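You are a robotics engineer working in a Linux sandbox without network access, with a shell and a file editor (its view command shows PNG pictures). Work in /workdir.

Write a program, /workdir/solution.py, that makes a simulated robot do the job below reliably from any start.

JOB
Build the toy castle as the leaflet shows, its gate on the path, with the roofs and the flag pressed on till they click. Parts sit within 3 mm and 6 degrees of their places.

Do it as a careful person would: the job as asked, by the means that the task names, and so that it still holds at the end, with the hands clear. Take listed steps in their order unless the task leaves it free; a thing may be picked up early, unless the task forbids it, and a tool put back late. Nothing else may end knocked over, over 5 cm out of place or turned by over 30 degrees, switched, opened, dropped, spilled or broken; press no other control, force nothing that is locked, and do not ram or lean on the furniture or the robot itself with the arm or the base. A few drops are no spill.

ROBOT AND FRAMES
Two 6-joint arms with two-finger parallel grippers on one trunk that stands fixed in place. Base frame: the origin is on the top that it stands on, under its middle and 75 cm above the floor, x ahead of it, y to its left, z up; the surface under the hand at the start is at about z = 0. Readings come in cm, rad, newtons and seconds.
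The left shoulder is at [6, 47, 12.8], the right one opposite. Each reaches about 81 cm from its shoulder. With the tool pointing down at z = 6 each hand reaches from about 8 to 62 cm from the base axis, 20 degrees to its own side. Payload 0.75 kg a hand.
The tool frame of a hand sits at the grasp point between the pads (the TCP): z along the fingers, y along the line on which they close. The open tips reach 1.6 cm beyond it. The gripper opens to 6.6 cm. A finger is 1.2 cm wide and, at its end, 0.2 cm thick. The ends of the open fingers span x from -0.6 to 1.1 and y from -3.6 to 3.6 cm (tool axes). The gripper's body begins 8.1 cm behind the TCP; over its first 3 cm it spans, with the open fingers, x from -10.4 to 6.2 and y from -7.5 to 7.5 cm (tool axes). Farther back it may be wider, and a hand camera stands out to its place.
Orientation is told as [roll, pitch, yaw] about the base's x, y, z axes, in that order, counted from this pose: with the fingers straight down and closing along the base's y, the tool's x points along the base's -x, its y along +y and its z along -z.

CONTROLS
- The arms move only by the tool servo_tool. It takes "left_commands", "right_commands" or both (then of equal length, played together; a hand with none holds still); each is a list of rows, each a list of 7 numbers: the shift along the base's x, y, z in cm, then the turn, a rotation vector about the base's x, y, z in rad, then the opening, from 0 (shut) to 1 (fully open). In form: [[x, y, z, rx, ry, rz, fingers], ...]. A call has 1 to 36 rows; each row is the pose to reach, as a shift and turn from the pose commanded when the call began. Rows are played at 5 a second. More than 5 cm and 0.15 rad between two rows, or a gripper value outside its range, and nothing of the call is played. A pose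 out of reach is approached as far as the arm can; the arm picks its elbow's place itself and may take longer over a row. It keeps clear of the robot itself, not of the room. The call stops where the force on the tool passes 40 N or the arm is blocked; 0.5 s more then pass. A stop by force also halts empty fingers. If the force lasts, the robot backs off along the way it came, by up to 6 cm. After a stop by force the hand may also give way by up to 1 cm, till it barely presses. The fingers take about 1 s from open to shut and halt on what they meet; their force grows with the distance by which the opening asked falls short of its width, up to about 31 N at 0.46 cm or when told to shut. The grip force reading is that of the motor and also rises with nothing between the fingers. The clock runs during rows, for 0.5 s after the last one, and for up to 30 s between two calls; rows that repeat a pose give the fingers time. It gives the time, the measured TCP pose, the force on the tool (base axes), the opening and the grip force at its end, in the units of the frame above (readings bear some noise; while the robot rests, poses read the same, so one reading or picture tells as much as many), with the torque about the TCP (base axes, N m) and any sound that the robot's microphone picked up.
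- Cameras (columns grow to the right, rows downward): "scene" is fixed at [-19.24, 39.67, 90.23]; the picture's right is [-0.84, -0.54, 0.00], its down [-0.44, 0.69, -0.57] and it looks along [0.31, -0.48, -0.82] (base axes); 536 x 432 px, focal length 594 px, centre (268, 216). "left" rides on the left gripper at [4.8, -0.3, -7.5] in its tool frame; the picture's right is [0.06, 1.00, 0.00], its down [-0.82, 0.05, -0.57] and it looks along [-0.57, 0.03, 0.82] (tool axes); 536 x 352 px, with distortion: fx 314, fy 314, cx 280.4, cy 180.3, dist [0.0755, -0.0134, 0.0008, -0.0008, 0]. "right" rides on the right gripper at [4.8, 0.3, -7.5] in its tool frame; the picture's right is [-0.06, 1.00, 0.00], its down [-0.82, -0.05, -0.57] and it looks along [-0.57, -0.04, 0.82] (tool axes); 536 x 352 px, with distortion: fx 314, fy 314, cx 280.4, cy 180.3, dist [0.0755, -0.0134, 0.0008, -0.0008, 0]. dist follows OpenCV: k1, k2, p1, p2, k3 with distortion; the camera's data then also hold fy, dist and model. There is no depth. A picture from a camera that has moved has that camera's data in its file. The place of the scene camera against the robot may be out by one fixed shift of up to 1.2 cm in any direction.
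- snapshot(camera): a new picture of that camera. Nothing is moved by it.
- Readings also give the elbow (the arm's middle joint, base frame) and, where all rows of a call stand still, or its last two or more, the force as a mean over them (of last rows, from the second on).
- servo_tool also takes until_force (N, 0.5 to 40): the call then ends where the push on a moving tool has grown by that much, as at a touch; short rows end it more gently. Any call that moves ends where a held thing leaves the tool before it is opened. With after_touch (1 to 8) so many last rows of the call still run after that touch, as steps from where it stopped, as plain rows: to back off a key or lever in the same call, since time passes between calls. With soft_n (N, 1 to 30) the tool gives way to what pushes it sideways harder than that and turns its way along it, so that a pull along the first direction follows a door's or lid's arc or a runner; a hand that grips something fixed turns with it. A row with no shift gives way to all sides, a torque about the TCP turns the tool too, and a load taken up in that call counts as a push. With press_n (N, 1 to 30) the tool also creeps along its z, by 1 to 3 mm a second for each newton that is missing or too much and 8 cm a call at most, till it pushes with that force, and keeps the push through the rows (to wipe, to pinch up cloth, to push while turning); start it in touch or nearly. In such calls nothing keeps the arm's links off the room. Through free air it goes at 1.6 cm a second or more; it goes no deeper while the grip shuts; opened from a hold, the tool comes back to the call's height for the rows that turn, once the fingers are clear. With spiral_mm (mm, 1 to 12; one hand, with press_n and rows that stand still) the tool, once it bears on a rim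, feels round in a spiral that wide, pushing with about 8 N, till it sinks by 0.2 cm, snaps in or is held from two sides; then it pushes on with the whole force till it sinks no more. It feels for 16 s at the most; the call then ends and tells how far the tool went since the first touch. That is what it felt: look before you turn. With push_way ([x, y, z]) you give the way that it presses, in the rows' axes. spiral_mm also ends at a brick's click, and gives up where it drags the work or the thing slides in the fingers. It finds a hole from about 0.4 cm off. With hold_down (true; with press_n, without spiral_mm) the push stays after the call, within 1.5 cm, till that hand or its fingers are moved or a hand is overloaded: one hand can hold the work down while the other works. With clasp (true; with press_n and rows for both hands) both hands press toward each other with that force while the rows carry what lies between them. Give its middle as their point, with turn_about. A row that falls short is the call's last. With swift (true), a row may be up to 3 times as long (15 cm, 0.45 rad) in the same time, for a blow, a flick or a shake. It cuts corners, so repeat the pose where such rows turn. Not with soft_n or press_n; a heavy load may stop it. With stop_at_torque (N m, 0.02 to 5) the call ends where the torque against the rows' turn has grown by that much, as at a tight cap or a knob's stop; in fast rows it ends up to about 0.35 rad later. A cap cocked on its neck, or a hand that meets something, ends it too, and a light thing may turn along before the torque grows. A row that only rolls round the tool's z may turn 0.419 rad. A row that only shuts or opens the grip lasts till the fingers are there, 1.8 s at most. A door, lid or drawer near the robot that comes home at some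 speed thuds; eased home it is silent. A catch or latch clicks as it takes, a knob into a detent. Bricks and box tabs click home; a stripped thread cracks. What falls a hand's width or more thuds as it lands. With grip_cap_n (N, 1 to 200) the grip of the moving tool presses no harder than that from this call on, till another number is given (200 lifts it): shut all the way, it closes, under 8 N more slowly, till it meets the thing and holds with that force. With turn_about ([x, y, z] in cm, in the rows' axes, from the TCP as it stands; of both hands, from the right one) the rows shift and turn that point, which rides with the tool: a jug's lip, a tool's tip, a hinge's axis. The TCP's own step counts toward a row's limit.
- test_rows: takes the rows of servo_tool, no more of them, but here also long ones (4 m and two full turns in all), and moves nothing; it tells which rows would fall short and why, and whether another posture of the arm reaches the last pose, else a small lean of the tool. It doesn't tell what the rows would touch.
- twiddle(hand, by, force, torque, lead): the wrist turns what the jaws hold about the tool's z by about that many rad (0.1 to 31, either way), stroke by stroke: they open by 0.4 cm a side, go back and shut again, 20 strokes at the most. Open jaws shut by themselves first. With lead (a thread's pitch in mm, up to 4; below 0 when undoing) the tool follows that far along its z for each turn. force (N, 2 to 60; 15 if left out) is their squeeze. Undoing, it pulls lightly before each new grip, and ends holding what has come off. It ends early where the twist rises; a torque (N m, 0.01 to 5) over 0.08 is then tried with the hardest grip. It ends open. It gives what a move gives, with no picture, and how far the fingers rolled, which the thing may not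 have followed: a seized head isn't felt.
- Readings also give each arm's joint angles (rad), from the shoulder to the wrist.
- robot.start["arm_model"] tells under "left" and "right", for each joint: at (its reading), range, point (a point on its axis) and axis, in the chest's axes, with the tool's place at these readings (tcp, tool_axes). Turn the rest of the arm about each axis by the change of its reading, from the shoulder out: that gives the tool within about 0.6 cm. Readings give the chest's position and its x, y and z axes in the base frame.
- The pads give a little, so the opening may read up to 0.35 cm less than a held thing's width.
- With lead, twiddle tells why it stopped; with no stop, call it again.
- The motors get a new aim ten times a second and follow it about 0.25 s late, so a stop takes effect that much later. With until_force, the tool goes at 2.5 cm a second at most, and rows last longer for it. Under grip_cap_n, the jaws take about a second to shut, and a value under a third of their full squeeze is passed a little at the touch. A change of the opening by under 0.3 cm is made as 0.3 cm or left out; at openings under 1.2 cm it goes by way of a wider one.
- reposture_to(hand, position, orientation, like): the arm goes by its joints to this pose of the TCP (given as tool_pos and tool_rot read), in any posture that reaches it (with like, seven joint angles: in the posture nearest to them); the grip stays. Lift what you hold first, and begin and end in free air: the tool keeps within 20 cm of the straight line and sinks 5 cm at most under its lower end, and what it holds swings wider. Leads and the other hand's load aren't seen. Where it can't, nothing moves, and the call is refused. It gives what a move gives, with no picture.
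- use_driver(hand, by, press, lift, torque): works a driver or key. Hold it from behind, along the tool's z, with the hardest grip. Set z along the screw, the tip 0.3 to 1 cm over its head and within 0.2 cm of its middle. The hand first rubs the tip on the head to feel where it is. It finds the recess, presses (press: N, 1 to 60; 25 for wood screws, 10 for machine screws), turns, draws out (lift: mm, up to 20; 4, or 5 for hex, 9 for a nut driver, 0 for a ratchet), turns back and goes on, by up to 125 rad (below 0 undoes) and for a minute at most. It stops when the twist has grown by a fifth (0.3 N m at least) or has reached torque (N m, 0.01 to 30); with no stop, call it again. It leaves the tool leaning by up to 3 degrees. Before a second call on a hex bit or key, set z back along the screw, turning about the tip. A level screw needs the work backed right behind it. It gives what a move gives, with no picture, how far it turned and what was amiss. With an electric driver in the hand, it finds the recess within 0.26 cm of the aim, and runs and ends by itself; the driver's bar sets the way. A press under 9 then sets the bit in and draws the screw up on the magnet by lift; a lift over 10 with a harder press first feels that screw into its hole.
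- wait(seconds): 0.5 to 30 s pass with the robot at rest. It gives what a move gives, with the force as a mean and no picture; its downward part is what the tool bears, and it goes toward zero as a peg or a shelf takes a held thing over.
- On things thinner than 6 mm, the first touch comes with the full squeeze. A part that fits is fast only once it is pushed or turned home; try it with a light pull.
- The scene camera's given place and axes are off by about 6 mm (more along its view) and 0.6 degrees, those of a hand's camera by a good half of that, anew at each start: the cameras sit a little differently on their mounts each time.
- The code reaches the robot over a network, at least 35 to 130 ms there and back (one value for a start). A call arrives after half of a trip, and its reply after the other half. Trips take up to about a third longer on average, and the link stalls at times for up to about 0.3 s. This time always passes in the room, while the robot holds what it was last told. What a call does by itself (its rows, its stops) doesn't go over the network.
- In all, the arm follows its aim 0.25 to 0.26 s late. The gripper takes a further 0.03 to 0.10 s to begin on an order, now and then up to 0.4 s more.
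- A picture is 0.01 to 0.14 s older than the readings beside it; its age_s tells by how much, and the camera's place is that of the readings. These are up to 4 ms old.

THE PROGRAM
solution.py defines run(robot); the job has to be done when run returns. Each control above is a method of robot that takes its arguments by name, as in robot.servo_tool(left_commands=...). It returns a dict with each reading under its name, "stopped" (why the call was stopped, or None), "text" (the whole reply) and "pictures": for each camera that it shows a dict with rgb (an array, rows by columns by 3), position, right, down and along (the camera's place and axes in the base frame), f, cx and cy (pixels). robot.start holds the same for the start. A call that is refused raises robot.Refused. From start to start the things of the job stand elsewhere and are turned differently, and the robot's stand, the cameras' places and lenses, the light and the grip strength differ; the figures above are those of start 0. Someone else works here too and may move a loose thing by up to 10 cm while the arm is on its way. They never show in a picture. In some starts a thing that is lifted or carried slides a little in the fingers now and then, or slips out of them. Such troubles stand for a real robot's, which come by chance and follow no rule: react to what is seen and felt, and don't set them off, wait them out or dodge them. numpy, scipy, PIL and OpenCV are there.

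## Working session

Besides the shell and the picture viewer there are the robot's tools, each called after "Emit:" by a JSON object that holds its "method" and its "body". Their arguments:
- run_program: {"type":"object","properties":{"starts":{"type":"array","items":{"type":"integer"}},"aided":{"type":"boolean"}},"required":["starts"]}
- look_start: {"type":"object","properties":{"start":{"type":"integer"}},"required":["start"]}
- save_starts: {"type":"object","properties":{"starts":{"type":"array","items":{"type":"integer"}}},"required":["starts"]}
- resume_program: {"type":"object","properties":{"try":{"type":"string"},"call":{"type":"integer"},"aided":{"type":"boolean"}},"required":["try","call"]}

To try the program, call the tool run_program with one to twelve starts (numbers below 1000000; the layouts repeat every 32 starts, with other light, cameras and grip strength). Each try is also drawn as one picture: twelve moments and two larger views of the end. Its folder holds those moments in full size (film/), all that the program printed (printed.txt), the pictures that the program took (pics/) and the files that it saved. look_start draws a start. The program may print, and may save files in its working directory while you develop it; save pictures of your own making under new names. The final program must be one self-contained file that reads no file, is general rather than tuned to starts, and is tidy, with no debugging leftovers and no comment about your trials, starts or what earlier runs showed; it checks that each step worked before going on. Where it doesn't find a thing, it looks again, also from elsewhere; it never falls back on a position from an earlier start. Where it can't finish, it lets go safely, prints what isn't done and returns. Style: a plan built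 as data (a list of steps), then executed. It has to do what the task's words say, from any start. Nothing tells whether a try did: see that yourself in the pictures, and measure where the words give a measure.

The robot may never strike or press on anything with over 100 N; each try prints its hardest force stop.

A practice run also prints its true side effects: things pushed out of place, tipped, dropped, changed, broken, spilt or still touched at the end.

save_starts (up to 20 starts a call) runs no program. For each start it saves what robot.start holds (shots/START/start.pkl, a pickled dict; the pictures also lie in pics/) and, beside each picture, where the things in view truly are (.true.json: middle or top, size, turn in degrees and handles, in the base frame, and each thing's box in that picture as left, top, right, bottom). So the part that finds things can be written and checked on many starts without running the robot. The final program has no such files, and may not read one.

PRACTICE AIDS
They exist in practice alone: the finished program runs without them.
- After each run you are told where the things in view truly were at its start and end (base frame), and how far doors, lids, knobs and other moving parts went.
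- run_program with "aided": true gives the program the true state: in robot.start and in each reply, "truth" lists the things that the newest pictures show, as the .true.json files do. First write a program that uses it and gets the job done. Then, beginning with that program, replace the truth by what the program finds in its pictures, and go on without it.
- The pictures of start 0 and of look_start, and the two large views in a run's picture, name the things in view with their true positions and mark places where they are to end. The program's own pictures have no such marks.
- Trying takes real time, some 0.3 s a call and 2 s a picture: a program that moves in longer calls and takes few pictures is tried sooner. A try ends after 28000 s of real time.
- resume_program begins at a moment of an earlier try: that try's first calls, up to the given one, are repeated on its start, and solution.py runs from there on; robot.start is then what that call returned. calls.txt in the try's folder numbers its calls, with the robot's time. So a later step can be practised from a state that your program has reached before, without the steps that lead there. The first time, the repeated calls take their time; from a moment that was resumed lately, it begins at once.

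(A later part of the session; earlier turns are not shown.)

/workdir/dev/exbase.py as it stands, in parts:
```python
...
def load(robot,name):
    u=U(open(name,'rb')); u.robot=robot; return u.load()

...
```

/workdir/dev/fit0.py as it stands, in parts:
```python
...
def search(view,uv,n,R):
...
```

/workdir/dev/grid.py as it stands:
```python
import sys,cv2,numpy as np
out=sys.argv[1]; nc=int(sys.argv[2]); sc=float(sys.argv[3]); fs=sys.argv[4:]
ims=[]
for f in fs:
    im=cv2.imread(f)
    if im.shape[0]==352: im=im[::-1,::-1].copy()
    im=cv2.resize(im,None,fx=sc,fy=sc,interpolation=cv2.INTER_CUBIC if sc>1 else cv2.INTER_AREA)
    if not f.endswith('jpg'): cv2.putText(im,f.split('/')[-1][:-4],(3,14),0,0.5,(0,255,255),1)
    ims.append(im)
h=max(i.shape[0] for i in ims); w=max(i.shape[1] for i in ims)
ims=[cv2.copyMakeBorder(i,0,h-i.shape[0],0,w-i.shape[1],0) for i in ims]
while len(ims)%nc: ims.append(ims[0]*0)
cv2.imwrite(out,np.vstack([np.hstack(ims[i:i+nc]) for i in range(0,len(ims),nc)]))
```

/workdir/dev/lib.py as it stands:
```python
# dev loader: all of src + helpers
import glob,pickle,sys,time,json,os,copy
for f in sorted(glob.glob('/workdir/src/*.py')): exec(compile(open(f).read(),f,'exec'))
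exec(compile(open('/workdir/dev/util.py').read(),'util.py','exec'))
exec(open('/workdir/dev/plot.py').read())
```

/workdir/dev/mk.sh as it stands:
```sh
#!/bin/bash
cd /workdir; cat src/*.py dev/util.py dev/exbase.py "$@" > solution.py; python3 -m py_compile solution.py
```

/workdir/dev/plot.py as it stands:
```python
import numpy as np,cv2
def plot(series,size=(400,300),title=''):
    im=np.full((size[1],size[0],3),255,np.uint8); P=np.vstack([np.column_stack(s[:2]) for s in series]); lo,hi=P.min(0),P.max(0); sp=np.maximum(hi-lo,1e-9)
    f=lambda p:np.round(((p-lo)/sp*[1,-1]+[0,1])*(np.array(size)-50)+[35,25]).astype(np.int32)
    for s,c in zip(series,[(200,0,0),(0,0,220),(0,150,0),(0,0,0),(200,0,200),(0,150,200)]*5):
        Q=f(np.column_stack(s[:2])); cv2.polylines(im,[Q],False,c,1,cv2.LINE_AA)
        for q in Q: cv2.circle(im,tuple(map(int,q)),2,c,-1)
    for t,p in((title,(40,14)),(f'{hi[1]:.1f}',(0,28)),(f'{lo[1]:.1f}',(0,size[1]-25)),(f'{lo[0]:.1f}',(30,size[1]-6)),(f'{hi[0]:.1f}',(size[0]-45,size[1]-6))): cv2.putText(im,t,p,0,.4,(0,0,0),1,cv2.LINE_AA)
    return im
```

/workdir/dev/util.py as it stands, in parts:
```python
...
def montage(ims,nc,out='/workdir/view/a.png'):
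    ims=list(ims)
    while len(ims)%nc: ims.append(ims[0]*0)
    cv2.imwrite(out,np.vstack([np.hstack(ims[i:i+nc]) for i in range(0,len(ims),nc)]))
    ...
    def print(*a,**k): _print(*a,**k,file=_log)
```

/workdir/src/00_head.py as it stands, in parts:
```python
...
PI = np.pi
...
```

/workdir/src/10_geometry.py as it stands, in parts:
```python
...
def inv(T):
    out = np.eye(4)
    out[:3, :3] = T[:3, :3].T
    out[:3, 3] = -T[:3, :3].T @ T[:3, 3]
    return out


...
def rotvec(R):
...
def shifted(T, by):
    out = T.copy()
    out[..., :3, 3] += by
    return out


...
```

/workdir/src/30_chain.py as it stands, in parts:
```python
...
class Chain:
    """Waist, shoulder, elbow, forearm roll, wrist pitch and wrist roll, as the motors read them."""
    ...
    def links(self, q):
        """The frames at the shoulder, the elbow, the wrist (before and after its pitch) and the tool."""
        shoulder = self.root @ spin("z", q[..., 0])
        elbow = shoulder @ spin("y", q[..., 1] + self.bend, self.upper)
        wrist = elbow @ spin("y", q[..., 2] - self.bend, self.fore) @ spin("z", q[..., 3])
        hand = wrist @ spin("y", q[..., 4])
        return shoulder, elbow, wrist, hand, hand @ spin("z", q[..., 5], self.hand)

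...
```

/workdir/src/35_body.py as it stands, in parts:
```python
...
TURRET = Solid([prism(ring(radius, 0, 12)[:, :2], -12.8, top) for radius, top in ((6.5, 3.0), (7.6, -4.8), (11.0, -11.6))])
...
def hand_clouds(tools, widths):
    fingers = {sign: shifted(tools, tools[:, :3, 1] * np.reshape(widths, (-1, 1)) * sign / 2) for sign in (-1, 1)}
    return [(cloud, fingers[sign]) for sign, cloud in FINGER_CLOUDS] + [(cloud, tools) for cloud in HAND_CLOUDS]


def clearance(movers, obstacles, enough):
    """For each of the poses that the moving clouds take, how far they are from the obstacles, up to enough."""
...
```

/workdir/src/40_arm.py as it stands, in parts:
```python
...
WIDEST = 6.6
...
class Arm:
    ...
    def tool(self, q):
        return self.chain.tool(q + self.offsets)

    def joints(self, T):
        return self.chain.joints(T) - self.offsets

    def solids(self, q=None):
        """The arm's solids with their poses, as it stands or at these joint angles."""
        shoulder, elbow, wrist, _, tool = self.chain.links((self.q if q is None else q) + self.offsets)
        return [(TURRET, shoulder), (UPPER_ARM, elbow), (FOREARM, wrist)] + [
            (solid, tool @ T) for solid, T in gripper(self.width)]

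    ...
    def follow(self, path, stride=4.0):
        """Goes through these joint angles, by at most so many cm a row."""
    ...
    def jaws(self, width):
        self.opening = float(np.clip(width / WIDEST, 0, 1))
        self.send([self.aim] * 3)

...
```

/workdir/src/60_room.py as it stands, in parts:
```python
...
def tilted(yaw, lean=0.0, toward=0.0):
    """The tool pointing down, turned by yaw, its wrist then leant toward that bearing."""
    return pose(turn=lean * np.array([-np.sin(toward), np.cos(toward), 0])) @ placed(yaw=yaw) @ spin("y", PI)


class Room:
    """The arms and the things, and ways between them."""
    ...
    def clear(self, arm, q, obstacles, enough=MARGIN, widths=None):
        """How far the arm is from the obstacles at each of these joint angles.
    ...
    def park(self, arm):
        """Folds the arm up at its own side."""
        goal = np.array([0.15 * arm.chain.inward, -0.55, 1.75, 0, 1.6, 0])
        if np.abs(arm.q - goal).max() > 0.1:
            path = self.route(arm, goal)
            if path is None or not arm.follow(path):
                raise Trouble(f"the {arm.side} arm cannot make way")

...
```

```bash
cd /workdir; sed -n 255,300p runs/027_start150/log.txt | cut -c1-120; head -c 1500 runs/027_start150/calls.txt; grep -n "" dev/util.py | head -60 | cut -c1-220
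```

```text
        0.6  -0.7 z   0.1 b 0.3 P  0.6/ 0.6 [-5. -1.  1.]
       -0.6  -0.6 z  11.7 b 0.3 P -0.4/ 0.6 [-4. -1.  4.]
       -0.9  -0.1 z  11.8 b 0.6 P -1.2/ 0.6 [-3. -1.  4.]
       -0.9  -0.1 z  11.9 b 0.9 P -0.7/ 0.6 [-2. -1.  4.]
       -0.7  -0.2 z  12.2 b 2.5 P -0.9/ 0.6 [-1. -2.  3.]
       -0.4   0.2 z  12.3 b 2.9 P -1.6/ 0.6 [ 1. -3.  2.]
        1.1   0.6 z  12.4 b 4.9 P  1.1/ 0.6 [ 4. -4.  3.]
        1.4   0.8 z  10.4 b 5.1 P  1.5/ 1.5 [ 7. -5.  2.]
        0.3  -0.6 z   6.2 b 3.0 P  1.7/ 1.7 [ 3. -2.  2.]
        0.5   0.5 z   6.6 b 5.3 P  1.4/ 1.7 [ 8. -4.  3.]
        0.1   0.5 z   6.3 b 7.2 P  6.0/ 1.7 [13. -7.  4.]
       -0.1  -0.2 z   6.0 b 9.1 P  5.6/ 1.7 [16. -7.  3.]
       -0.4   0.2 z   5.1 b10.3 P  6.7/ 1.7 [19. -7.  3.]
       -1.0   0.3 z   3.6 b11.0 P  7.7/ 1.7 [22. -5.  2.]
       -1.7   0.2 z   2.1 b11.6 P  8.6/ 1.7 [23. -3.  2.]
       -1.1   0.7 z   1.7 b13.4 P  9.4/ 1.7 [26. -2.  6.]
        0.4  -0.7 z   1.0 b14.8 P  1.0/ 1.7 [22. -8.  3.]
        1.1  -1.5 z   0.6 b16.6 P  2.7/ 1.7 [18. -9.  2.]
        1.2  -1.1 z   0.6 b18.7 P  4.8/ 1.7 [ 20. -11.  -2.]
        1.2  -0.7 z   0.7 b19.0 P  4.3/ 1.7 [ 20. -14.  -5.]
        0.4  -0.4 z   0.6 b19.1 P  4.0/ 1.7 [ 20. -15.  -4.]
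   [32] t507 watch [0.85 0.87 0.89] [ 1.29 -0.03  0.12  0.39 -5.89 -1.42]
   blocked at 8.47
   [34] t511 watch [0.87 0.87 0.89] [-0.03 -0.03 -0.   -0.48  0.02  0.12]
        0.8   1.1 z   6.2 b 3.7 P  2.4/ 0.0 [ 3.  0. -2.]
        0.8   0.9 z   1.6 b 3.8 P  4.3/ 4.3 [ 4. -1. -3.]
        0.2  -0.5 z  -3.3 b 2.0 P  3.7/ 4.3 [-1.  1. -2.]
        0.2  -0.7 z   6.9 b 0.0 P  3.6/ 4.3 [ 0.  1. -4.]
        0.2  -0.8 z   6.6 b 0.0 P  0.9/ 4.3 [-1.  2. -4.]
        0.1  -0.7 z   6.5 b 0.1 P  2.2/ 4.3 [-1.  2. -4.]
       -0.7  -0.4 z   6.6 b 0.4 P  0.3/ 4.3 [-0.  2. -2.]
       -0.5  -0.4 z   5.5 b 0.6 P  0.7/ 4.3 [-2.  3. -2.]
       -0.4  -0.3 z   5.6 b 0.8 P -0.2/ 4.3 [-1.  3. -2.]
       -0.3   0.6 z   5.4 b 2.1 P  2.4/ 4.3 [ 0.  2. -2.]
       -0.2   0.7 z   5.4 b 2.3 P  2.9/ 4.3 [ 1.  2. -3.]
       -0.1   1.0 z   5.4 b 2.5 P  6.1/ 4.3 [ 1.  1. -2.]
        0.0   1.0 z   5.3 b 2.6 P  5.6/ 4.3 [ 2.  1. -3.]
       -0.8   1.1 z   3.4 b 2.5 P  9.8/ 4.3 [ 4.  4. -1.]
       -1.1   0.8 z   2.0 b 1.3 P  9.6/ 4.3 [3. 5. 2.]
       -0.7   0.8 z   1.9 b 1.4 P  9.4/ 4.3 [4. 6. 4.]
       -0.8  -0.0 z   0.4 b 0.1 P  8.7/ 4.3 [3. 9. 8.]
   [36] t528 watch [0.92 0.86 0.89] [ 1.27  0.13  0.17  0.63 -6.   -0.04]
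   blocked at 8.73
   [38] t535 watch [0.9  0.89 0.92] [ 0.05  0.53  0.02  1.81 -0.22  0.13]
  put 4.2 1.2
   [40] t540 watch [0.91 0.88 0.89] [-0.06 -0.45 -0.   -1.39  0.25  0.42]
1 1.2 s servo_tool
2 2.8 s servo_tool
3 4.1 s servo_tool
4 5.7 s servo_tool
5 8.7 s servo_tool
6 10.7 s servo_tool
7 10.9 s snapshot
8 13.5 s servo_tool
9 17.1 s servo_tool
10 17.3 s snapshot
11 21.0 s servo_tool
12 24.9 s servo_tool
13 25.0 s snapshot
14 31.1 s servo_tool
15 31.3 s snapshot
16 33.1 s servo_tool
17 33.2 s snapshot
18 37.9 s servo_tool
19 41.6 s servo_tool
20 41.7 s snapshot
21 45.7 s servo_tool
22 45.8 s snapshot
23 52.4 s servo_tool
24 52.5 s snapshot
25 59.8 s servo_tool
26 63.0 s servo_tool
27 63.1 s snapshot
28 65.4 s servo_tool
29 65.5 s snapshot
30 67.4 s servo_tool
31 67.5 s snapshot
32 74.0 s servo_tool
33 74.1 s snapshot
34 76.4 s servo_tool
35 76.5 s snapshot
36 81.6 s servo_tool
37 85.2 s servo_tool
38 85.3 s snapshot
39 89.7 s servo_tool
40 89.8 s snapshot
41 94.0 s servo_tool
42 94.1 s snapshot
43 101.5 s servo_tool
44 101.6 s snapshot
45 105.5 s servo_tool
46 105.7 s snapshot
47 109.8 s servo_tool
48 110.0 s snapshot
49 112.2 s servo_tool
50 113.9 s servo_tool
51 114.0 s snapshot
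52 115.8 s servo_tool
53 118.3 s servo_tool
54 118.5 s snapshot
55 121.1 s servo_tool
56 123.8 s servo_tool
57 123.9 s snapshot
58 126.8 s servo_tool
59 130.2 s servo_tool
60 130.4 s snapshot
61 135.1 s servo_tool
62 135.2 s snapshot
63 139.4 s servo_tool
64 139.5 s snapshot
65 144.9 s servo_tool
66 147.1 s servo_tool
67 147.3 s snapshot
68 151.6 s servo_tool
69 151.8 s snapshot
70 159.6 s servo_tool
71 159.7 s snapshot
72 163.3 s servo_tool
73 163.5 s snapshot
74 172.41:import pickle,time,sys,os,copy
2:np.set_printoptions(precision=3,suppress=True,linewidth=200)
3:def draw(view,things,S=3,crop=None,size=400,allthings=None,pad=8,gamma=1):
4:    im=cv2.resize(view.rgb,None,fx=S,fy=S,interpolation=cv2.INTER_CUBIC)[:,:,::-1].copy(); U=[]
5:    if gamma!=1: im=((im/255.)**gamma*255).astype(np.uint8)
6:    for th in things:
7:        w=view.visible(th.shape,th.pose,solids_of(allthings or things,th))
8:        if len(w)<1: continue
9:        p,uv,n,ol=view.edges(th.shape,th.pose,w); d,st=view.nearest_edge(uv,n,ol,th.shape.colour,.7)
10:        if crop is not None and th in crop: U.append(uv)
11:        for u,dd,o in zip(uv,d,st):
12:            cv2.circle(im,tuple(np.round(((u+.5)*S-.5)*8).astype(int)),9,(255,255,0) if o>.08 and abs(dd)<1 else (255,0,255),-1,cv2.LINE_AA,3)
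13:    if U:
14:        U=np.vstack(U); c=(U.min(0)+U.max(0))/2*S; r=(np.ptp(U,axis=0).max()/2+pad)*S
15:        im=cv2.warpAffine(im,np.array([[size/2/r,0,size/2-c[0]*size/2/r],[0,size/2/r,size/2-c[1]*size/2/r]]),(size,size),flags=cv2.INTER_AREA)
16:    elif crop is not None: im=np.zeros((size,size,3),np.uint8)
17:    else: im=cv2.resize(im,None,fx=size/im.shape[1],fy=size/im.shape[1],interpolation=cv2.INTER_AREA)
18:    return im[::-1,::-1].copy()
19:def montage(ims,nc,out='/workdir/view/a.png'):
20:    ims=list(ims)
21:    while len(ims)%nc: ims.append(ims[0]*0)
22:    cv2.imwrite(out,np.vstack([np.hstack(ims[i:i+nc]) for i in range(0,len(ims),nc)]))
23:def truth_pose(t):
24:    c=t['centre']; T=placed(c[0],c[1],t['foot_top_z'][0],t['yaw']*DEG)
25:    if t['name']=='castle base': T=T@placed(0,-1.85)
26:    return T
27:def six(T): return np.r_[T[:3,3],rotvec(T)/DEG].round(2)
28:
29:if 'run_path' in __name__:
30:    _log=open('log.txt','w',buffering=1); _print=print
31:    def print(*a,**k): _print(*a,**k,file=_log)
```

```bash
cd /workdir; rm -f view/a.png; d=runs/027_start150; python3 dev/grid.py view/a.png 3 1.1 $d/im030.jpg $d/im032.jpg $d/im036.jpg $d/im031.jpg $d/im033.jpg $d/im037.jpg; cat src/20_shapes.py
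```

```text
# ---------------------------------------------------------------- the toy's parts
# Each part has its origin in the middle of its foot and z up, as it stands in the castle.

class Shape:
    """What a kind of thing looks like: its solid and points along the edges that a camera sees.

    Its marks are dark spots on its faces, given as poses with x outward and y across the mark.
    """

    def __init__(self, colour, pieces, painted=(), spacing=0.25, bulk=None, hides=True, marks=()):
        self.colour, self.spacing, self.hides, self.marks = colour, spacing, hides, np.reshape(marks, (-1, 4, 4))
        self.solid = Solid(pieces)
        self.bulk = Solid(bulk or [self.solid.corners[ConvexHull(self.solid.corners).vertices]])
        rows = self.solid.creases(spacing)
        twins = [j for i, j in cKDTree(rows[:, :3]).query_pairs(0.75 * spacing)
                 if abs(rows[i, 3:6] @ rows[j, 3:6]) > 0.999
                 and np.linalg.norm(cross(rows[i, :3] - rows[j, :3], rows[i, 3:6])) < 0.01]
        rows = np.delete(rows, twins, axis=0)
        self.painted = np.zeros(len(rows), bool)
        for outline, normal in painted:
            for a, b in zip(outline, np.roll(outline, 1, axis=0)):
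                points = along_line(a, b, spacing)
                rows = np.vstack([rows] + [np.r_[p, unit(b - a), normal, normal] for p in points])
        self.painted = np.arange(len(rows)) >= len(self.painted)
        self.points, self.ways, self.one, self.other = np.split(rows, 4, axis=1)
        self.rounded = ((self.one * self.other).sum(1) > 0.9) & ~self.painted

    @cached_property
    def cloud(self):
        return Cloud(self.bulk.skin(0.8))

    @cached_property
    def body(self):
        """Points spread through the solid."""
        random, pieces = np.random.default_rng(0), self.solid.pieces
        areas = np.array([ConvexHull(piece).area for piece in pieces])
        return np.array([random.dirichlet(np.full(len(pieces[k]), 2 / len(pieces[k]))) @ pieces[k]
                         for k in random.choice(len(pieces), 60, p=areas / areas.sum())])

    def halo(self, eye, by):
        """Points that lie by so much outside the outline as it is seen from the eye."""
        rays = self.points - eye
        which = np.flatnonzero((rays * self.one).sum(1) * (rays * self.other).sum(1) < 0)
        which = which[::1 + len(which) // 150]
        out = unit(cross(rays[which], self.ways[which]))
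        out *= np.sign((out * (self.one + self.other)[which]).sum(1, keepdims=True))
        points = self.points[which] + by * out
        points = points[~self.solid.hides(eye, 3 * points - 2 * eye, min(by / 2, 0.25))]
        return points[::1 + len(points) // 70]


def tower_shape(height, windows, half=2.2, groove=0.35, depth=0.6, mouth=0.05, foot=0.8, inset=0.02, ww=0.345, wh=1.12, wp=0.45):
    """A hexagonal tower; its two grooves lie 30 degrees to either side of x."""
    body = np.vstack([hexagon(half, foot), hexagon(half, height)])
    sides = []
    for angle in (-PI / 6, PI / 6):
        out, across = placed(yaw=angle)[:3, :2].T
        sides.append([[(out, half - depth)]] + [
            [(-s * across, -groove), (out - s * across, half - groove - mouth)] for s in (-1, 1)])
    pieces = [np.vstack([hexagon(half - inset, 0), hexagon(half - inset, foot)])]
    for a, b in ((0, 0), (0, 2), (1, 0), (1, 1), (2, 1), (2, 2)):
        piece = body
        for normal, limit in sides[0][a] + sides[1][b]:
            piece = clipped(piece, normal, limit)
        pieces.append(piece)
    painted = []
    for angle, sill in itertools.product(np.arange(90, 271, 60) * DEG, windows):
        outline = [(half, y, sill + z) for y, z in ((-ww, 0), (ww, 0), (ww, wh), (0, wh + wp), (-ww, wh))]
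        painted.append((apply(placed(yaw=angle), outline), placed(yaw=angle)[:3, 0]))
    marks = [(angle, sill + z) for angle in range(90, 271, 60) for sill in windows for z in (0.25, 0.6, 0.95)]
    marks += itertools.product((-30, 30), np.arange(1.3, height - 0.3, 0.6))
    return Shape("grey", pieces, painted, marks=[placed(yaw=angle * DEG) @ placed(half, 0, z) for angle, z in marks])


def base_shape(span=13.0, rim=3.2, socket=2.275, top=1.33, floor=0.5, pw=1.5, p0=-6.8, p1=-0.8, pz=0.06):
    """The green plate; the path leaves it toward -y."""
    middles = ring(span / np.sqrt(3), 0, 3, PI / 2)
    outline = np.vstack([hexagon(rim, 0, PI / 2) + middle for middle in middles])[:, :2]
    outline = outline[ConvexHull(outline).vertices]
    pieces = [prism(outline, 0, top), prism(outline, 0, floor)]
    for middle in middles:
        pieces[0] = clipped(pieces[0], unit(middle), np.linalg.norm(middle) - 1.2 * socket)
        corner = clipped(prism(outline, 0, top), -unit(middle), -3.0)
        pieces += [clipped(corner, -out, -out @ middle - socket) for out in ring(1, 0, 6)]
    path = np.array([(-pw, p0, top), (pw, p0, top), (pw, p1, top), (-pw, p1, top)])
    return Shape("green", pieces, [(path + (0, 0, pz), (0, 0, 1))], spacing=0.35, hides=False)


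PATH = Solid([box(-1.5, 1.5, -6.8, -0.8, 1.3, 1.4)])


def wall_shape(half=4.8, thick=0.3, body=4.5, top=5.3, merlon=0.485, pitch=1.7):
    pieces = [box(-half, half, -thick, thick, 0, body)]
    pieces += [box(k * pitch - merlon, k * pitch + merlon, -thick, thick, 0, top) for k in range(-2, 3)]
    return Shape("tan", pieces)


def gate_shape(half=4.8, thick=0.3, body=4.5, top=5.3, m0=2.915, m1=3.885, wide=2.5, deep=0.8, high=5.8,
               slot=1.75, gap=0.21, arch=1.3, spring=2.62):
    pieces = []
    for s in (-1, 1):
        pieces += [box(s * wide, s * half, -thick, thick, 0, body), box(s * m0, s * m1, -thick, thick, 0, top),
                   box(s * slot, s * wide, -deep, deep, 0, high), box(s * arch, s * wide, -deep, -gap, 0, high),
                   box(s * arch, s * wide, gap, deep, 0, high)]
        angles = np.linspace(0, PI, 7)
        bow = np.column_stack([arch * np.cos(angles), spring + arch * np.sin(angles)])
        pieces += [plate([a, b, (a[0], high), (b[0], high)], s * gap, s * deep) for a, b in zip(bow, bow[1:])]
    bulk = [box(-half, half, -thick, thick, 0, top), box(-wide, wide, -deep, deep, 0, high)]
    return Shape("tan", pieces, bulk=bulk)


def portcullis_shape():
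    """Of its grille, one row of holes tells which end is which."""
    holes = [(np.array([(x + dx, s * 0.15, 1.8 + dz) for dx, dz in ((-0.24, -0.26), (0.24, -0.26), (0.24, 0.26), (-0.24, 0.26))]),
              s * Y) for x in (-1.05, -0.35, 0.35, 1.05) for s in (-1, 1)]
    return Shape("black", [box(-1.7, 1.7, -0.15, 0.15, 0, 7.4)], holes, spacing=0.15)


def roof_shape(colour, half=2.6, skirt=0.9, top=4.9, crown=0.01, pin=0.0, pin_top=4.9):
    pieces = [np.vstack([hexagon(half, 0), hexagon(half, skirt), hexagon(crown, top)])]
    if pin:
        pieces.append(np.vstack([ring(pin, top, 16), ring(pin, pin_top, 16)]))
    return Shape(colour, pieces)


def flag_shape(cup=0.65, cup_top=1.05, neck=1.46, pole=0.24, high=5.2, f0=3.13, f1=5.02, reach=2.98, tip=4.07, thick=0.12):
    """The pennant points along x."""
    pieces = [np.vstack([ring(cup, 0, 16), ring(cup, cup_top, 16), ring(pole, neck, 16)]),
              np.vstack([ring(pole, neck, 16), ring(pole, high, 16), ring(0.08, high + 0.2, 16)]),
              plate([(0, f0), (reach, tip), (0, f1)], -thick, thick)]
    return Shape("yellow", pieces, spacing=0.15, bulk=pieces)


def board_shape():
    """The stand in which the walls and the portcullis wait."""
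    pieces = [box(-10.1, 10.1, -7.5, 7.5, 0, 0.9)]
    for s in (-1, 1):
        pieces += [box(x - 0.75, x + 0.75, y + s * 0.36, y + s * 1.1, 0.9, 2.2) for x in (-7.55, -0.25) for y in (-5, 0, 5)]
        pieces.append(box(4.75, 8.25, 4 + s * 0.21, 4 + s * 0.97, 0.9, 2.3))
    return Shape("brown", pieces, spacing=0.35, bulk=pieces + [box(5.65, 6.15, -4.4, -3.9, 0.9, 1.7)], hides=False)


def leaflet_shape():
    """The sheet leans back from the front edge of its foot; it faces -y."""
    sheet = np.array([(x, y + more, z) for x in (-21, 21) for y, z in ((-9.65, 0), (4.5, 26.7)) for more in (0, 0.3)])
    return Shape("grey", [sheet], spacing=1.0, bulk=[np.vstack([sheet, box(-21, 21, -9.65, 9.65, 0, 0.3)])])
```

View /workdir/view/a.png

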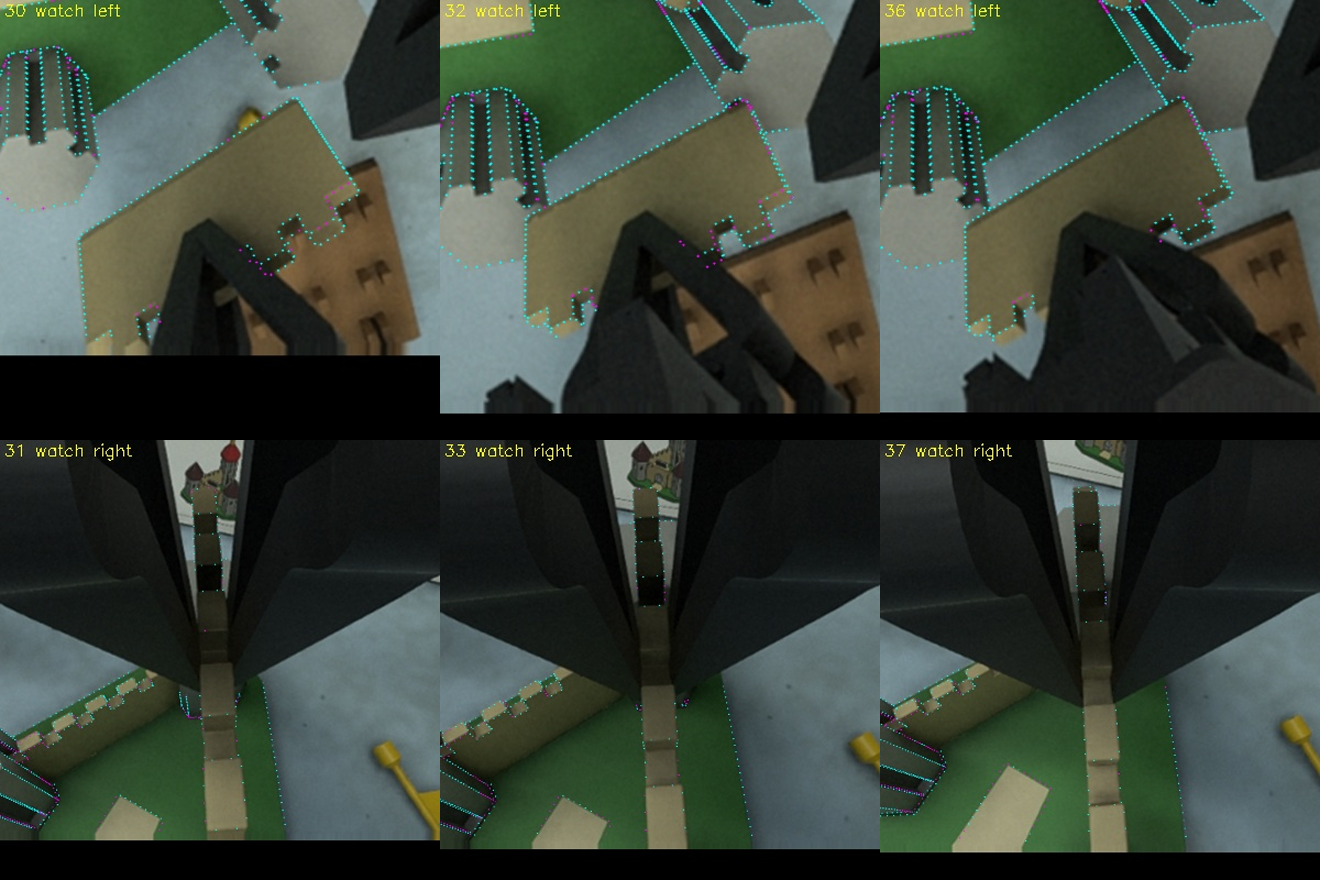

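```bash
cd /workdir; cat > dev/ex30.py <<'E'
def run(robot):
    room=Room(robot); out=[]; rnd=np.random.default_rng(int(robot.start['left_tool_pos'][0]*100))
    for arm in room.arms:
        arm.jaws(WIDEST); arm.follow([arm.q-(0,.3,0,0,0,0)])
    for arm in room.arms: room.park(arm)
    for arm in room.arms:
        s=arm.chain.inward
        arm.follow([np.array([0.5*s,-0.3,1.75,0,1.5,0])])
        n=0
        while n<450:
            r,b,z=rnd.uniform((7,-0.6,0.5),(26,2.3,14)); yaw,lean,tw=rnd.uniform((-PI,0,-PI),(PI,1.5,PI))
            T=shifted(tilted(yaw,lean,tw),arm.chain.root[:3,3]*(1,1,0)+(r*np.cos(b),s*r*np.sin(b),z))
            q=arm.chain.joints(T)
            if not arm.chain.room(q)>-0.12: continue
            if room.clear(arm,q[None],arm.solids(q)[:1],6.0,6.6)[0]>5 and arm.chain.room(q)>0.03 and rnd.random()<.9: continue
            n+=1
            q0=arm.chain.joints(arm.aim); f=1-(1-np.linspace(0,1,37)[1:])**1.6
            qs=q0+f[:,None]*(q-q0); Ts=arm.chain.tool(qs); op=float(rnd.choice([1.0,1.0,0.35]))
            rows=[[*(T[:3,3]-arm.aim[:3,3]),*rotvec(T[:3,:3]@arm.aim[:3,:3].T),op] for T in Ts]
            try: r=robot.test_rows(**{arm.side+'_commands':np.round(rows,5).tolist()}); txt=r['text']
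            except robot.Refused as e: txt='REFUSED '+str(e)
            if n<6: print(txt[:700],'\n',list(r))
            out.append((arm.side,qs,op,txt))
        room.park(arm)
    pickle.dump((robot.start['arm_model'],robot.start['chest position'],robot.start['chest axes'],out),open('rows.pkl','wb'))
E
dev/mk.sh dev/ex30.py
```

```text
(no output)
```

Emit:
{"method": "run_program", "body": {"starts": [0,150]}}

```text
start 0: the program ran to its end; ended at 117 s after 910 calls; force stops 0; side effects: none; picture: runs/028_start0/film.png
truly, at the start (base frame, cm): castle base middle [26.9, -5.2, 0.7], turned 169.0 degrees; short tower middle [33.3, 12.7, 3.9], turned -153.0 degrees; short tower middle [38.5, 38.5, 3.9], turned 137.0 degrees; tall tower middle [9.3, 2.7, 5.2], turned -165.0 degrees; castle wall middle [28.7, -27.1, 3.6], turned -86.0 degrees; castle wall middle [33.7, -26.8, 3.6], turned -86.0 degrees; gate wall middle [9.9, -22.4, 2.9], turned 79.0 degrees; portcullis middle [38.3, -36.8, 4.6], turned -86.0 degrees; tower roof middle [46.0, 26.9, 2.5], turned 130.0 degrees; tower roof middle [19.9, 16.3, 2.5], turned 117.0 degrees; tower roof middle [27.4, 27.6, 2.5], turned -93.0 degrees; toy flag middle [26.6, -39.3, 0.9], turned -105.0 degrees; leaflet middle [54.9, -13.1, 13.3], turned -86.0 degrees; slotted board middle [34.0, -30.7, 1.2], turned -86.0 degrees
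truly, at the end (base frame, cm): castle base middle [26.9, -5.2, 0.7], turned 169.0 degrees; short tower middle [33.3, 12.7, 3.9], turned -153.0 degrees; short tower middle [38.5, 38.5, 3.9], turned 137.0 degrees; tall tower middle [9.3, 2.7, 5.2], turned -165.0 degrees; castle wall middle [28.7, -27.1, 3.6], turned -86.0 degrees; castle wall middle [33.7, -26.8, 3.6], turned -86.0 degrees; gate wall middle [9.9, -22.4, 2.9], turned 79.0 degrees; portcullis middle [38.3, -36.8, 4.6], turned -86.0 degrees; tower roof middle [46.0, 26.9, 2.5], turned 130.0 degrees; tower roof middle [19.9, 16.3, 2.5], turned 117.0 degrees; tower roof middle [27.4, 27.6, 2.5], turned -93.0 degrees; toy flag middle [26.6, -39.3, 0.9], turned -105.0 degrees; slotted board middle [34.0, -30.7, 1.2], turned -86.0 degrees

start 150: the program ran to its end; ended at 139 s after 910 calls; force stops 0; side effects: none; picture: runs/028_start150/film.png
truly, at the start (base frame, cm): castle base middle [20.8, -1.8, 0.7], turned -100.0 degrees; short tower middle [39.6, 25.6, 3.9], turned 54.0 degrees; short tower middle [50.0, 28.4, 3.9], turned 134.0 degrees; tall tower middle [31.0, 24.2, 5.2], turned -14.0 degrees; castle wall middle [21.7, -29.1, 3.6], turned -84.0 degrees; castle wall middle [26.7, -28.6, 3.6], turned -84.0 degrees; gate wall middle [8.1, -33.2, 2.9], turned 137.0 degrees; portcullis middle [31.6, -38.6, 4.6], turned -84.0 degrees; tower roof middle [26.6, 31.5, 2.5], turned -1.0 degrees; tower roof middle [7.9, 14.7, 2.5], turned 103.0 degrees; tower roof middle [16.9, 20.8, 2.5], turned -45.0 degrees; toy flag middle [24.6, -17.2, 0.4], turned -47.0 degrees; leaflet middle [51.1, -8.7, 13.3], turned -92.0 degrees; slotted board middle [27.1, -32.5, 1.2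], turned -84.0 degrees
truly, at the end (base frame, cm): castle base middle [20.8, -1.8, 0.7], turned -100.0 degrees; short tower middle [39.6, 25.6, 3.9], turned 54.0 degrees; short tower middle [50.0, 28.4, 3.9], turned 134.0 degrees; tall tower middle [31.0, 24.2, 5.2], turned -14.0 degrees; castle wall middle [21.7, -29.1, 3.6], turned -84.0 degrees; castle wall middle [26.7, -28.6, 3.6], turned -84.0 degrees; gate wall middle [8.1, -33.2, 2.9], turned 137.0 degrees; portcullis middle [31.6, -38.6, 4.6], turned -84.0 degrees; tower roof middle [26.6, 31.5, 2.5], turned -1.0 degrees; tower roof middle [7.9, 14.7, 2.5], turned 103.0 degrees; tower roof middle [16.9, 20.8, 2.5], turned -45.0 degrees; toy flag middle [24.6, -17.2, 0.4], turned -47.0 degrees; slotted board middle [27.1, -32.5, 1.2], turned -84.0 degrees
```

```bash
cd /workdir; head -c 2500 runs/028_start0/log.txt; python3 - <<'E'
import pickle,re,collections
for st in (0,150):
    m,cp,ca,out=pickle.load(open(f'/workdir/runs/028_start{st}/rows.pkl','rb'))
    c=collections.Counter()
    for side,qs,op,t in out:
        f=re.search(r'row (\d+): ([^;]*)',t); c[(side,f and f[2][:60])]+=1
    print(st,c)
E
```

```text
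left hand would fall short: row 23, 24, 25, 26, 27, 28, 29, 30, 31, 32, 33, 34, 35, 36 (row 23: the arm would meet the robot's body; short by 0.4 cm and 0.052 rad; no clear posture reaches the last pose from here; it does with the tool turned by [-0.349, 0.035, 0.384] rad about the base axes) 
 ['stopped', 'text', 'left hand would fall short', 'pictures']
every row is in reach 
 ['stopped', 'text', 'every row is in reach', 'pictures']
left hand would fall short: row 23, 24, 25, 26, 27, 28, 29, 30, 31, 32, 33, 34, 35, 36 (row 23: the arm would meet the robot's body; short by 0.5 cm and 0.017 rad; no clear posture reaches the last pose from here) 
 ['stopped', 'text', 'left hand would fall short', 'pictures']
every row is in reach 
 ['stopped', 'text', 'every row is in reach', 'pictures']
left hand would fall short: row 30, 31, 32, 33, 34, 35, 36 (row 30: the arm would meet the robot's body; short by 0.4 cm and 0.017 rad; no clear posture reaches the last pose from here) 
 ['stopped', 'text', 'left hand would fall short', 'pictures']
right hand would fall short: row 28, 29, 30, 31, 32, 33, 34, 35, 36 (row 28: the arm would meet the robot's body; short by 0.4 cm and 0.0 rad; no clear posture reaches the last pose from here) 
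 ['stopped', 'text', 'right hand would fall short', 'pictures']
every row is in reach 
 ['stopped', 'text', 'every row is in reach', 'pictures']
right hand would fall short: row 29, 30, 31, 32, 33, 34, 35, 36 (row 29: the arm would meet the robot's body; short by 0.3 cm and 0.017 rad; no clear posture reaches the last pose from here; it does with the tool turned by [0.14, 0.157, -0.175] rad about the base axes) 
 ['stopped', 'text', 'right hand would fall short', 'pictures']
right hand would fall short: row 33, 34, 35, 36 (row 33: the arm would meet the robot's body; short by 0.4 cm and 0.035 rad; no clear posture reaches the last pose from here; it does with the tool turned by [-0.244, 0.052, -0.087] rad about the base axes) 
 ['stopped', 'text', 'right hand would fall short', 'pictures']
every row is in reach 
 ['stopped', 'text', 'every row is in reach', 'pictures']
0 Counter({('left', None): 221, ('right', None): 219, ('left', "the arm would meet the robot's body"): 205, ('right', "the arm would meet the robot's body"): 205, ('right', 'joint 6 at its end (1 is at the shoulder)'): 26, ('left', 'joint 6 at its end (1 is at the shoulder)'): 22, ('left', 'joint 5 at its end (1 is at the shoulder)'): 2})
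150 Counter({('right', "the arm would meet the robot's body"): 216, ('right', None): 213, ('left', None): 212, ('left', "the arm would meet the robot's body"): 206, ('left', 'joint 6 at its end (1 is at the shoulder)'): 32, ('right', 'joint 6 at its end (1 is at the shoulder)'): 21})
```

```bash
cd /workdir; cat > dev/t41.py <<'E'
exec(open('/workdir/dev/lib.py').read())
import re
B=[];OK=[]
for st in (0,150):
    m,cp,ca,out=pickle.load(open(f'/workdir/runs/028_start{st}/rows.pkl','rb'))
    ch={s:Chain({'arm_model':m,'chest position':cp,'chest axes':ca},s) for s in('left','right')}
    for side,qs,op,t in out:
        f=re.search(r'\(row (\d+): ([^;]*); short by (\S+) cm and (\S+) rad',t); sg=ch[side].signs
        if f is None: OK.append((qs[-1]*sg,op,side=='left'))
        elif 'body' in f[2] and int(f[1])>2: i=int(f[1])-1; B.append((qs[i-1]*sg,qs[i]*sg,op,side=='left',float(f[3]),float(f[4])))
C=ch['right']
good=np.array([b[0] for b in B]); bad=np.array([b[1] for b in B]); ok=np.array([o[0] for o in OK])
pickle.dump((good,bad,ok,np.array([b[2:] for b in B]),np.array([o[1:] for o in OK])),open('/workdir/dev/self.pkl','wb'))
def feat(q,w=6.6):
    sh,el,wr,hd,tl=C.links(q); rel=inv(C.root)
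    out=np.hypot(*(rel@wr)[:,:2,3].T)
    cl=[]
    loc=np.linalg.inv(sh)@tl
    for cloud,poses in hand_clouds(loc,w): cl.append(clearance([(cloud,poses)],[(TURRET,np.eye(4))],9))
    cl=np.array(cl); return out,cl[:8].min(0),cl[8:],(rel@wr)[:,2,3]
if __name__=='__main__':
    o,f,h,z=feat(bad); 
    print(len(bad),len(ok)); print('waist>1.3',(bad[:,0]>1.3).sum(),'wrist<14.5',(o<14.5).sum())
    rest=(bad[:,0]<1.3)&(o>14.5); print('rest',rest.sum())
    allc=np.vstack([f,h]); print(np.bincount(allc[:,rest].argmin(0)))
    print('bad min clearance pct',np.percentile(allc[:,rest].min(0),[0,10,25,50,75,90,95,100]))
    for k in range(6):
        w=rest&(allc.argmin(0)==k)
        if w.any(): print(k,w.sum(),np.percentile(allc[k,w],[0,10,50,90,100]))
    o2,f2,h2,z2=feat(ok); print('ok min clearance',np.percentile(np.vstack([f2,h2]).min(0),[0,2,10,25,50]))
    for i in np.flatnonzero(rest)[np.argsort(-allc[:,rest].min(0))][:14]: print(bad[i].round(2),round(o[i],1),round(z[i],1),allc[:,i].round(1),B[i][2:])
E
python3 dev/t41.py
```

```text
832 865
waist>1.3 85 wrist<14.5 59
rest 692
[394 146   0  96  56]
bad min clearance pct [-3.088 -0.409  0.714  1.827  2.807  3.645  4.129  9.   ]
0 394 [-1.945 -0.183  2.197  3.758  9.   ]
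1 146 [-2.211  0.117  1.511  2.85   5.321]
3 96 [-3.088 -1.376  1.369  4.309  8.785]
4 56 [-1.274 -0.462  1.053  2.175  4.556]
ok min clearance [-2.886 -1.06   0.532  1.852  3.389]
[ 1.05 -0.04  2.11  0.22  1.49 -2.72] 31.1 16.0 [9. 9. 9. 9. 9. 9.] (0.35, True, 0.3, 3.176)
[ 1.2   0.01  2.07  0.12  1.75 -2.45] 32.4 15.4 [8.8 9.  9.  9.  9.  9. ] (1.0, False, 0.2, 3.421)
[ 1.22 -0.27  2.16  0.23  1.4  -2.57] 26.3 20.9 [9.  9.  9.  8.8 9.  9. ] (1.0, False, 0.5, 4.136)
[ 1.15  0.66  1.85  0.11  1.83 -2.48] 40.8 -4.3 [8.4 9.  9.  9.  9.  9. ] (0.35, False, 0.2, 3.211)
[ 1.27 -0.04  2.32 -0.01  1.12 -2.37] 27.5 10.8 [7.8 9.  9.  8.2 9.  9. ] (0.35, False, 0.2, 3.438)
[ 1.16 -0.15  2.32  0.45  1.39 -2.72] 26.2 13.7 [7.  7.1 9.  7.6 9.  9. ] (0.35, True, 0.5, 4.328)
[ 1.17  0.36  2.07  0.35  1.7  -2.62] 35.8 3.3 [6.9 9.  9.  9.  9.  9. ] (0.35, False, 0.3, 3.7)
[ 1.28  0.44  2.19 -0.43  1.63 -2.  ] 32.9 -1.6 [6.5 9.  9.  6.9 9.  9. ] (1.0, True, 0.1, 2.758)
[ 1.3  -0.17  2.4  -0.12  1.17 -2.3 ] 24.6 12.3 [6.4 7.4 8.5 6.2 9.  9. ] (0.35, False, 0.2, 3.072)
[ 1.14  0.35  2.18  0.41  1.79 -2.66] 33.1 1.4 [6.  7.4 9.  9.  9.  9. ] (0.35, True, 0.4, 3.77)
[ 0.5   0.3   2.35 -0.86  1.57 -2.54] 28.7 0.5 [7.  6.7 8.3 5.6 9.  9. ] (1.0, False, 0.1, 1.344)
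[-0.02  0.22  2.32  0.55  1.55  2.27] 29.2 3.3 [6.2 8.  8.  5.3 9.  9. ] (0.35, True, 0.2, 2.304)
[-1.19  0.06  2.62  1.22  1.18  0.5 ] 21.2 2.9 [6.2 5.3 7.2 6.7 9.  7.9] (0.35, True, 0.9, 0.105)
[-1.19  0.2   2.47  0.93  1.66 -0.99] 25.5 1.6 [5.2 5.4 8.2 9.  5.9 8.8] (0.35, False, 0.6, 0.07)
```

```bash
cd /workdir; cat > dev/t42.py <<'E'
exec(open('/workdir/dev/t41.py').read().split("if __name__")[0])
import matplotlib; matplotlib.use('Agg'); import matplotlib.pyplot as plt
info=np.array([b[2:] for b in B]); keep=(info[:,3]<0.3)
good,bad,info=good[keep],bad[keep],info[keep]
fig,ax=plt.subplots(2,3,figsize=(15,9))
def tcp(q,p=(0,0,0)): 
    T=C.tool(q); return T[:,:3,:3]@np.array(p,float)+T[:,:3,3]-C.root[:3,3]*(1,1,0)
for a,p in zip(ax.T,((0,0,0),(0,0,-8),(0,0,-20))):
    P,Q=tcp(bad,p),tcp(ok,p)
    a[0].scatter(Q[:,0],Q[:,1],s=4,c='g'); a[0].scatter(P[:,0],P[:,1],s=4,c='r'); a[0].set_title(str(p)); a[0].set_aspect(1)
    a[1].scatter(np.hypot(*Q[:,:2].T),Q[:,2],s=4,c='g'); a[1].scatter(np.hypot(*P[:,:2].T),P[:,2],s=4,c='r'); a[1].set_aspect(1); a[1].grid()
plt.tight_layout(); plt.savefig('/workdir/view/a.png',dpi=75)
E
rm -f view/a.png; python3 dev/t42.py 2>&1 | tail -3
```

```text
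    import matplotlib; matplotlib.use('Agg'); import matplotlib.pyplot as plt
    ^^^^^^^^^^^^^^^^^
ModuleNotFoundError: No module named 'matplotlib'
```

View /workdir/view/a.png

```text
The path /workdir/view/a.png does not exist. Please provide a valid path.
```

```bash
cd /workdir; cat > dev/t42.py <<'E'
exec(open('/workdir/dev/t41.py').read().split("if __name__")[0])
info=np.array([b[2:] for b in B]); keep=(info[:,3]<0.3)
good,bad,info=good[keep],bad[keep],info[keep]
def tcp(q,p=(0,0,0)): 
    T=C.tool(q); return T[:,:3,:3]@np.array(p,float)+T[:,:3,3]-C.root[:3,3]*(1,1,0)
def sc(sets,x0,x1,y0,y1,S=400):
    im=np.full((S,S,3),255,np.uint8); k=S/(x1-x0)
    for v in range(-50,60,5):
        cv2.line(im,(int((v-x0)*k),0),(int((v-x0)*k),S),(220,220,220) if v else (0,0,0)); cv2.line(im,(0,int(S-(v-y0)*k)),(S,int(S-(v-y0)*k)),(220,220,220) if v else (0,0,0))
    for P,c in sets:
        for x,y in P: cv2.circle(im,(int((x-x0)*k),int(S-(y-y0)*k)),2,c,-1)
    return im
if __name__=='__main__':
    top,bot=[],[]
    for p in((0,0,0),(0,0,-8),(0,0,-20)):
        P,Q=tcp(bad,p),tcp(ok,p)
        top.append(sc([(Q[:,:2],(0,170,0)),(P[:,:2],(0,0,255))],-20,35,-20,35))
        bot.append(sc([(np.c_[np.hypot(*Q[:,:2].T),Q[:,2]],(0,170,0)),(np.c_[np.hypot(*P[:,:2].T),P[:,2]],(0,0,255))],0,40,-2,38))
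    montage(top+bot,3)
E
rm -f view/a.png; python3 dev/t42.py 2>&1 | tail -3
```

```text
(no output)
```

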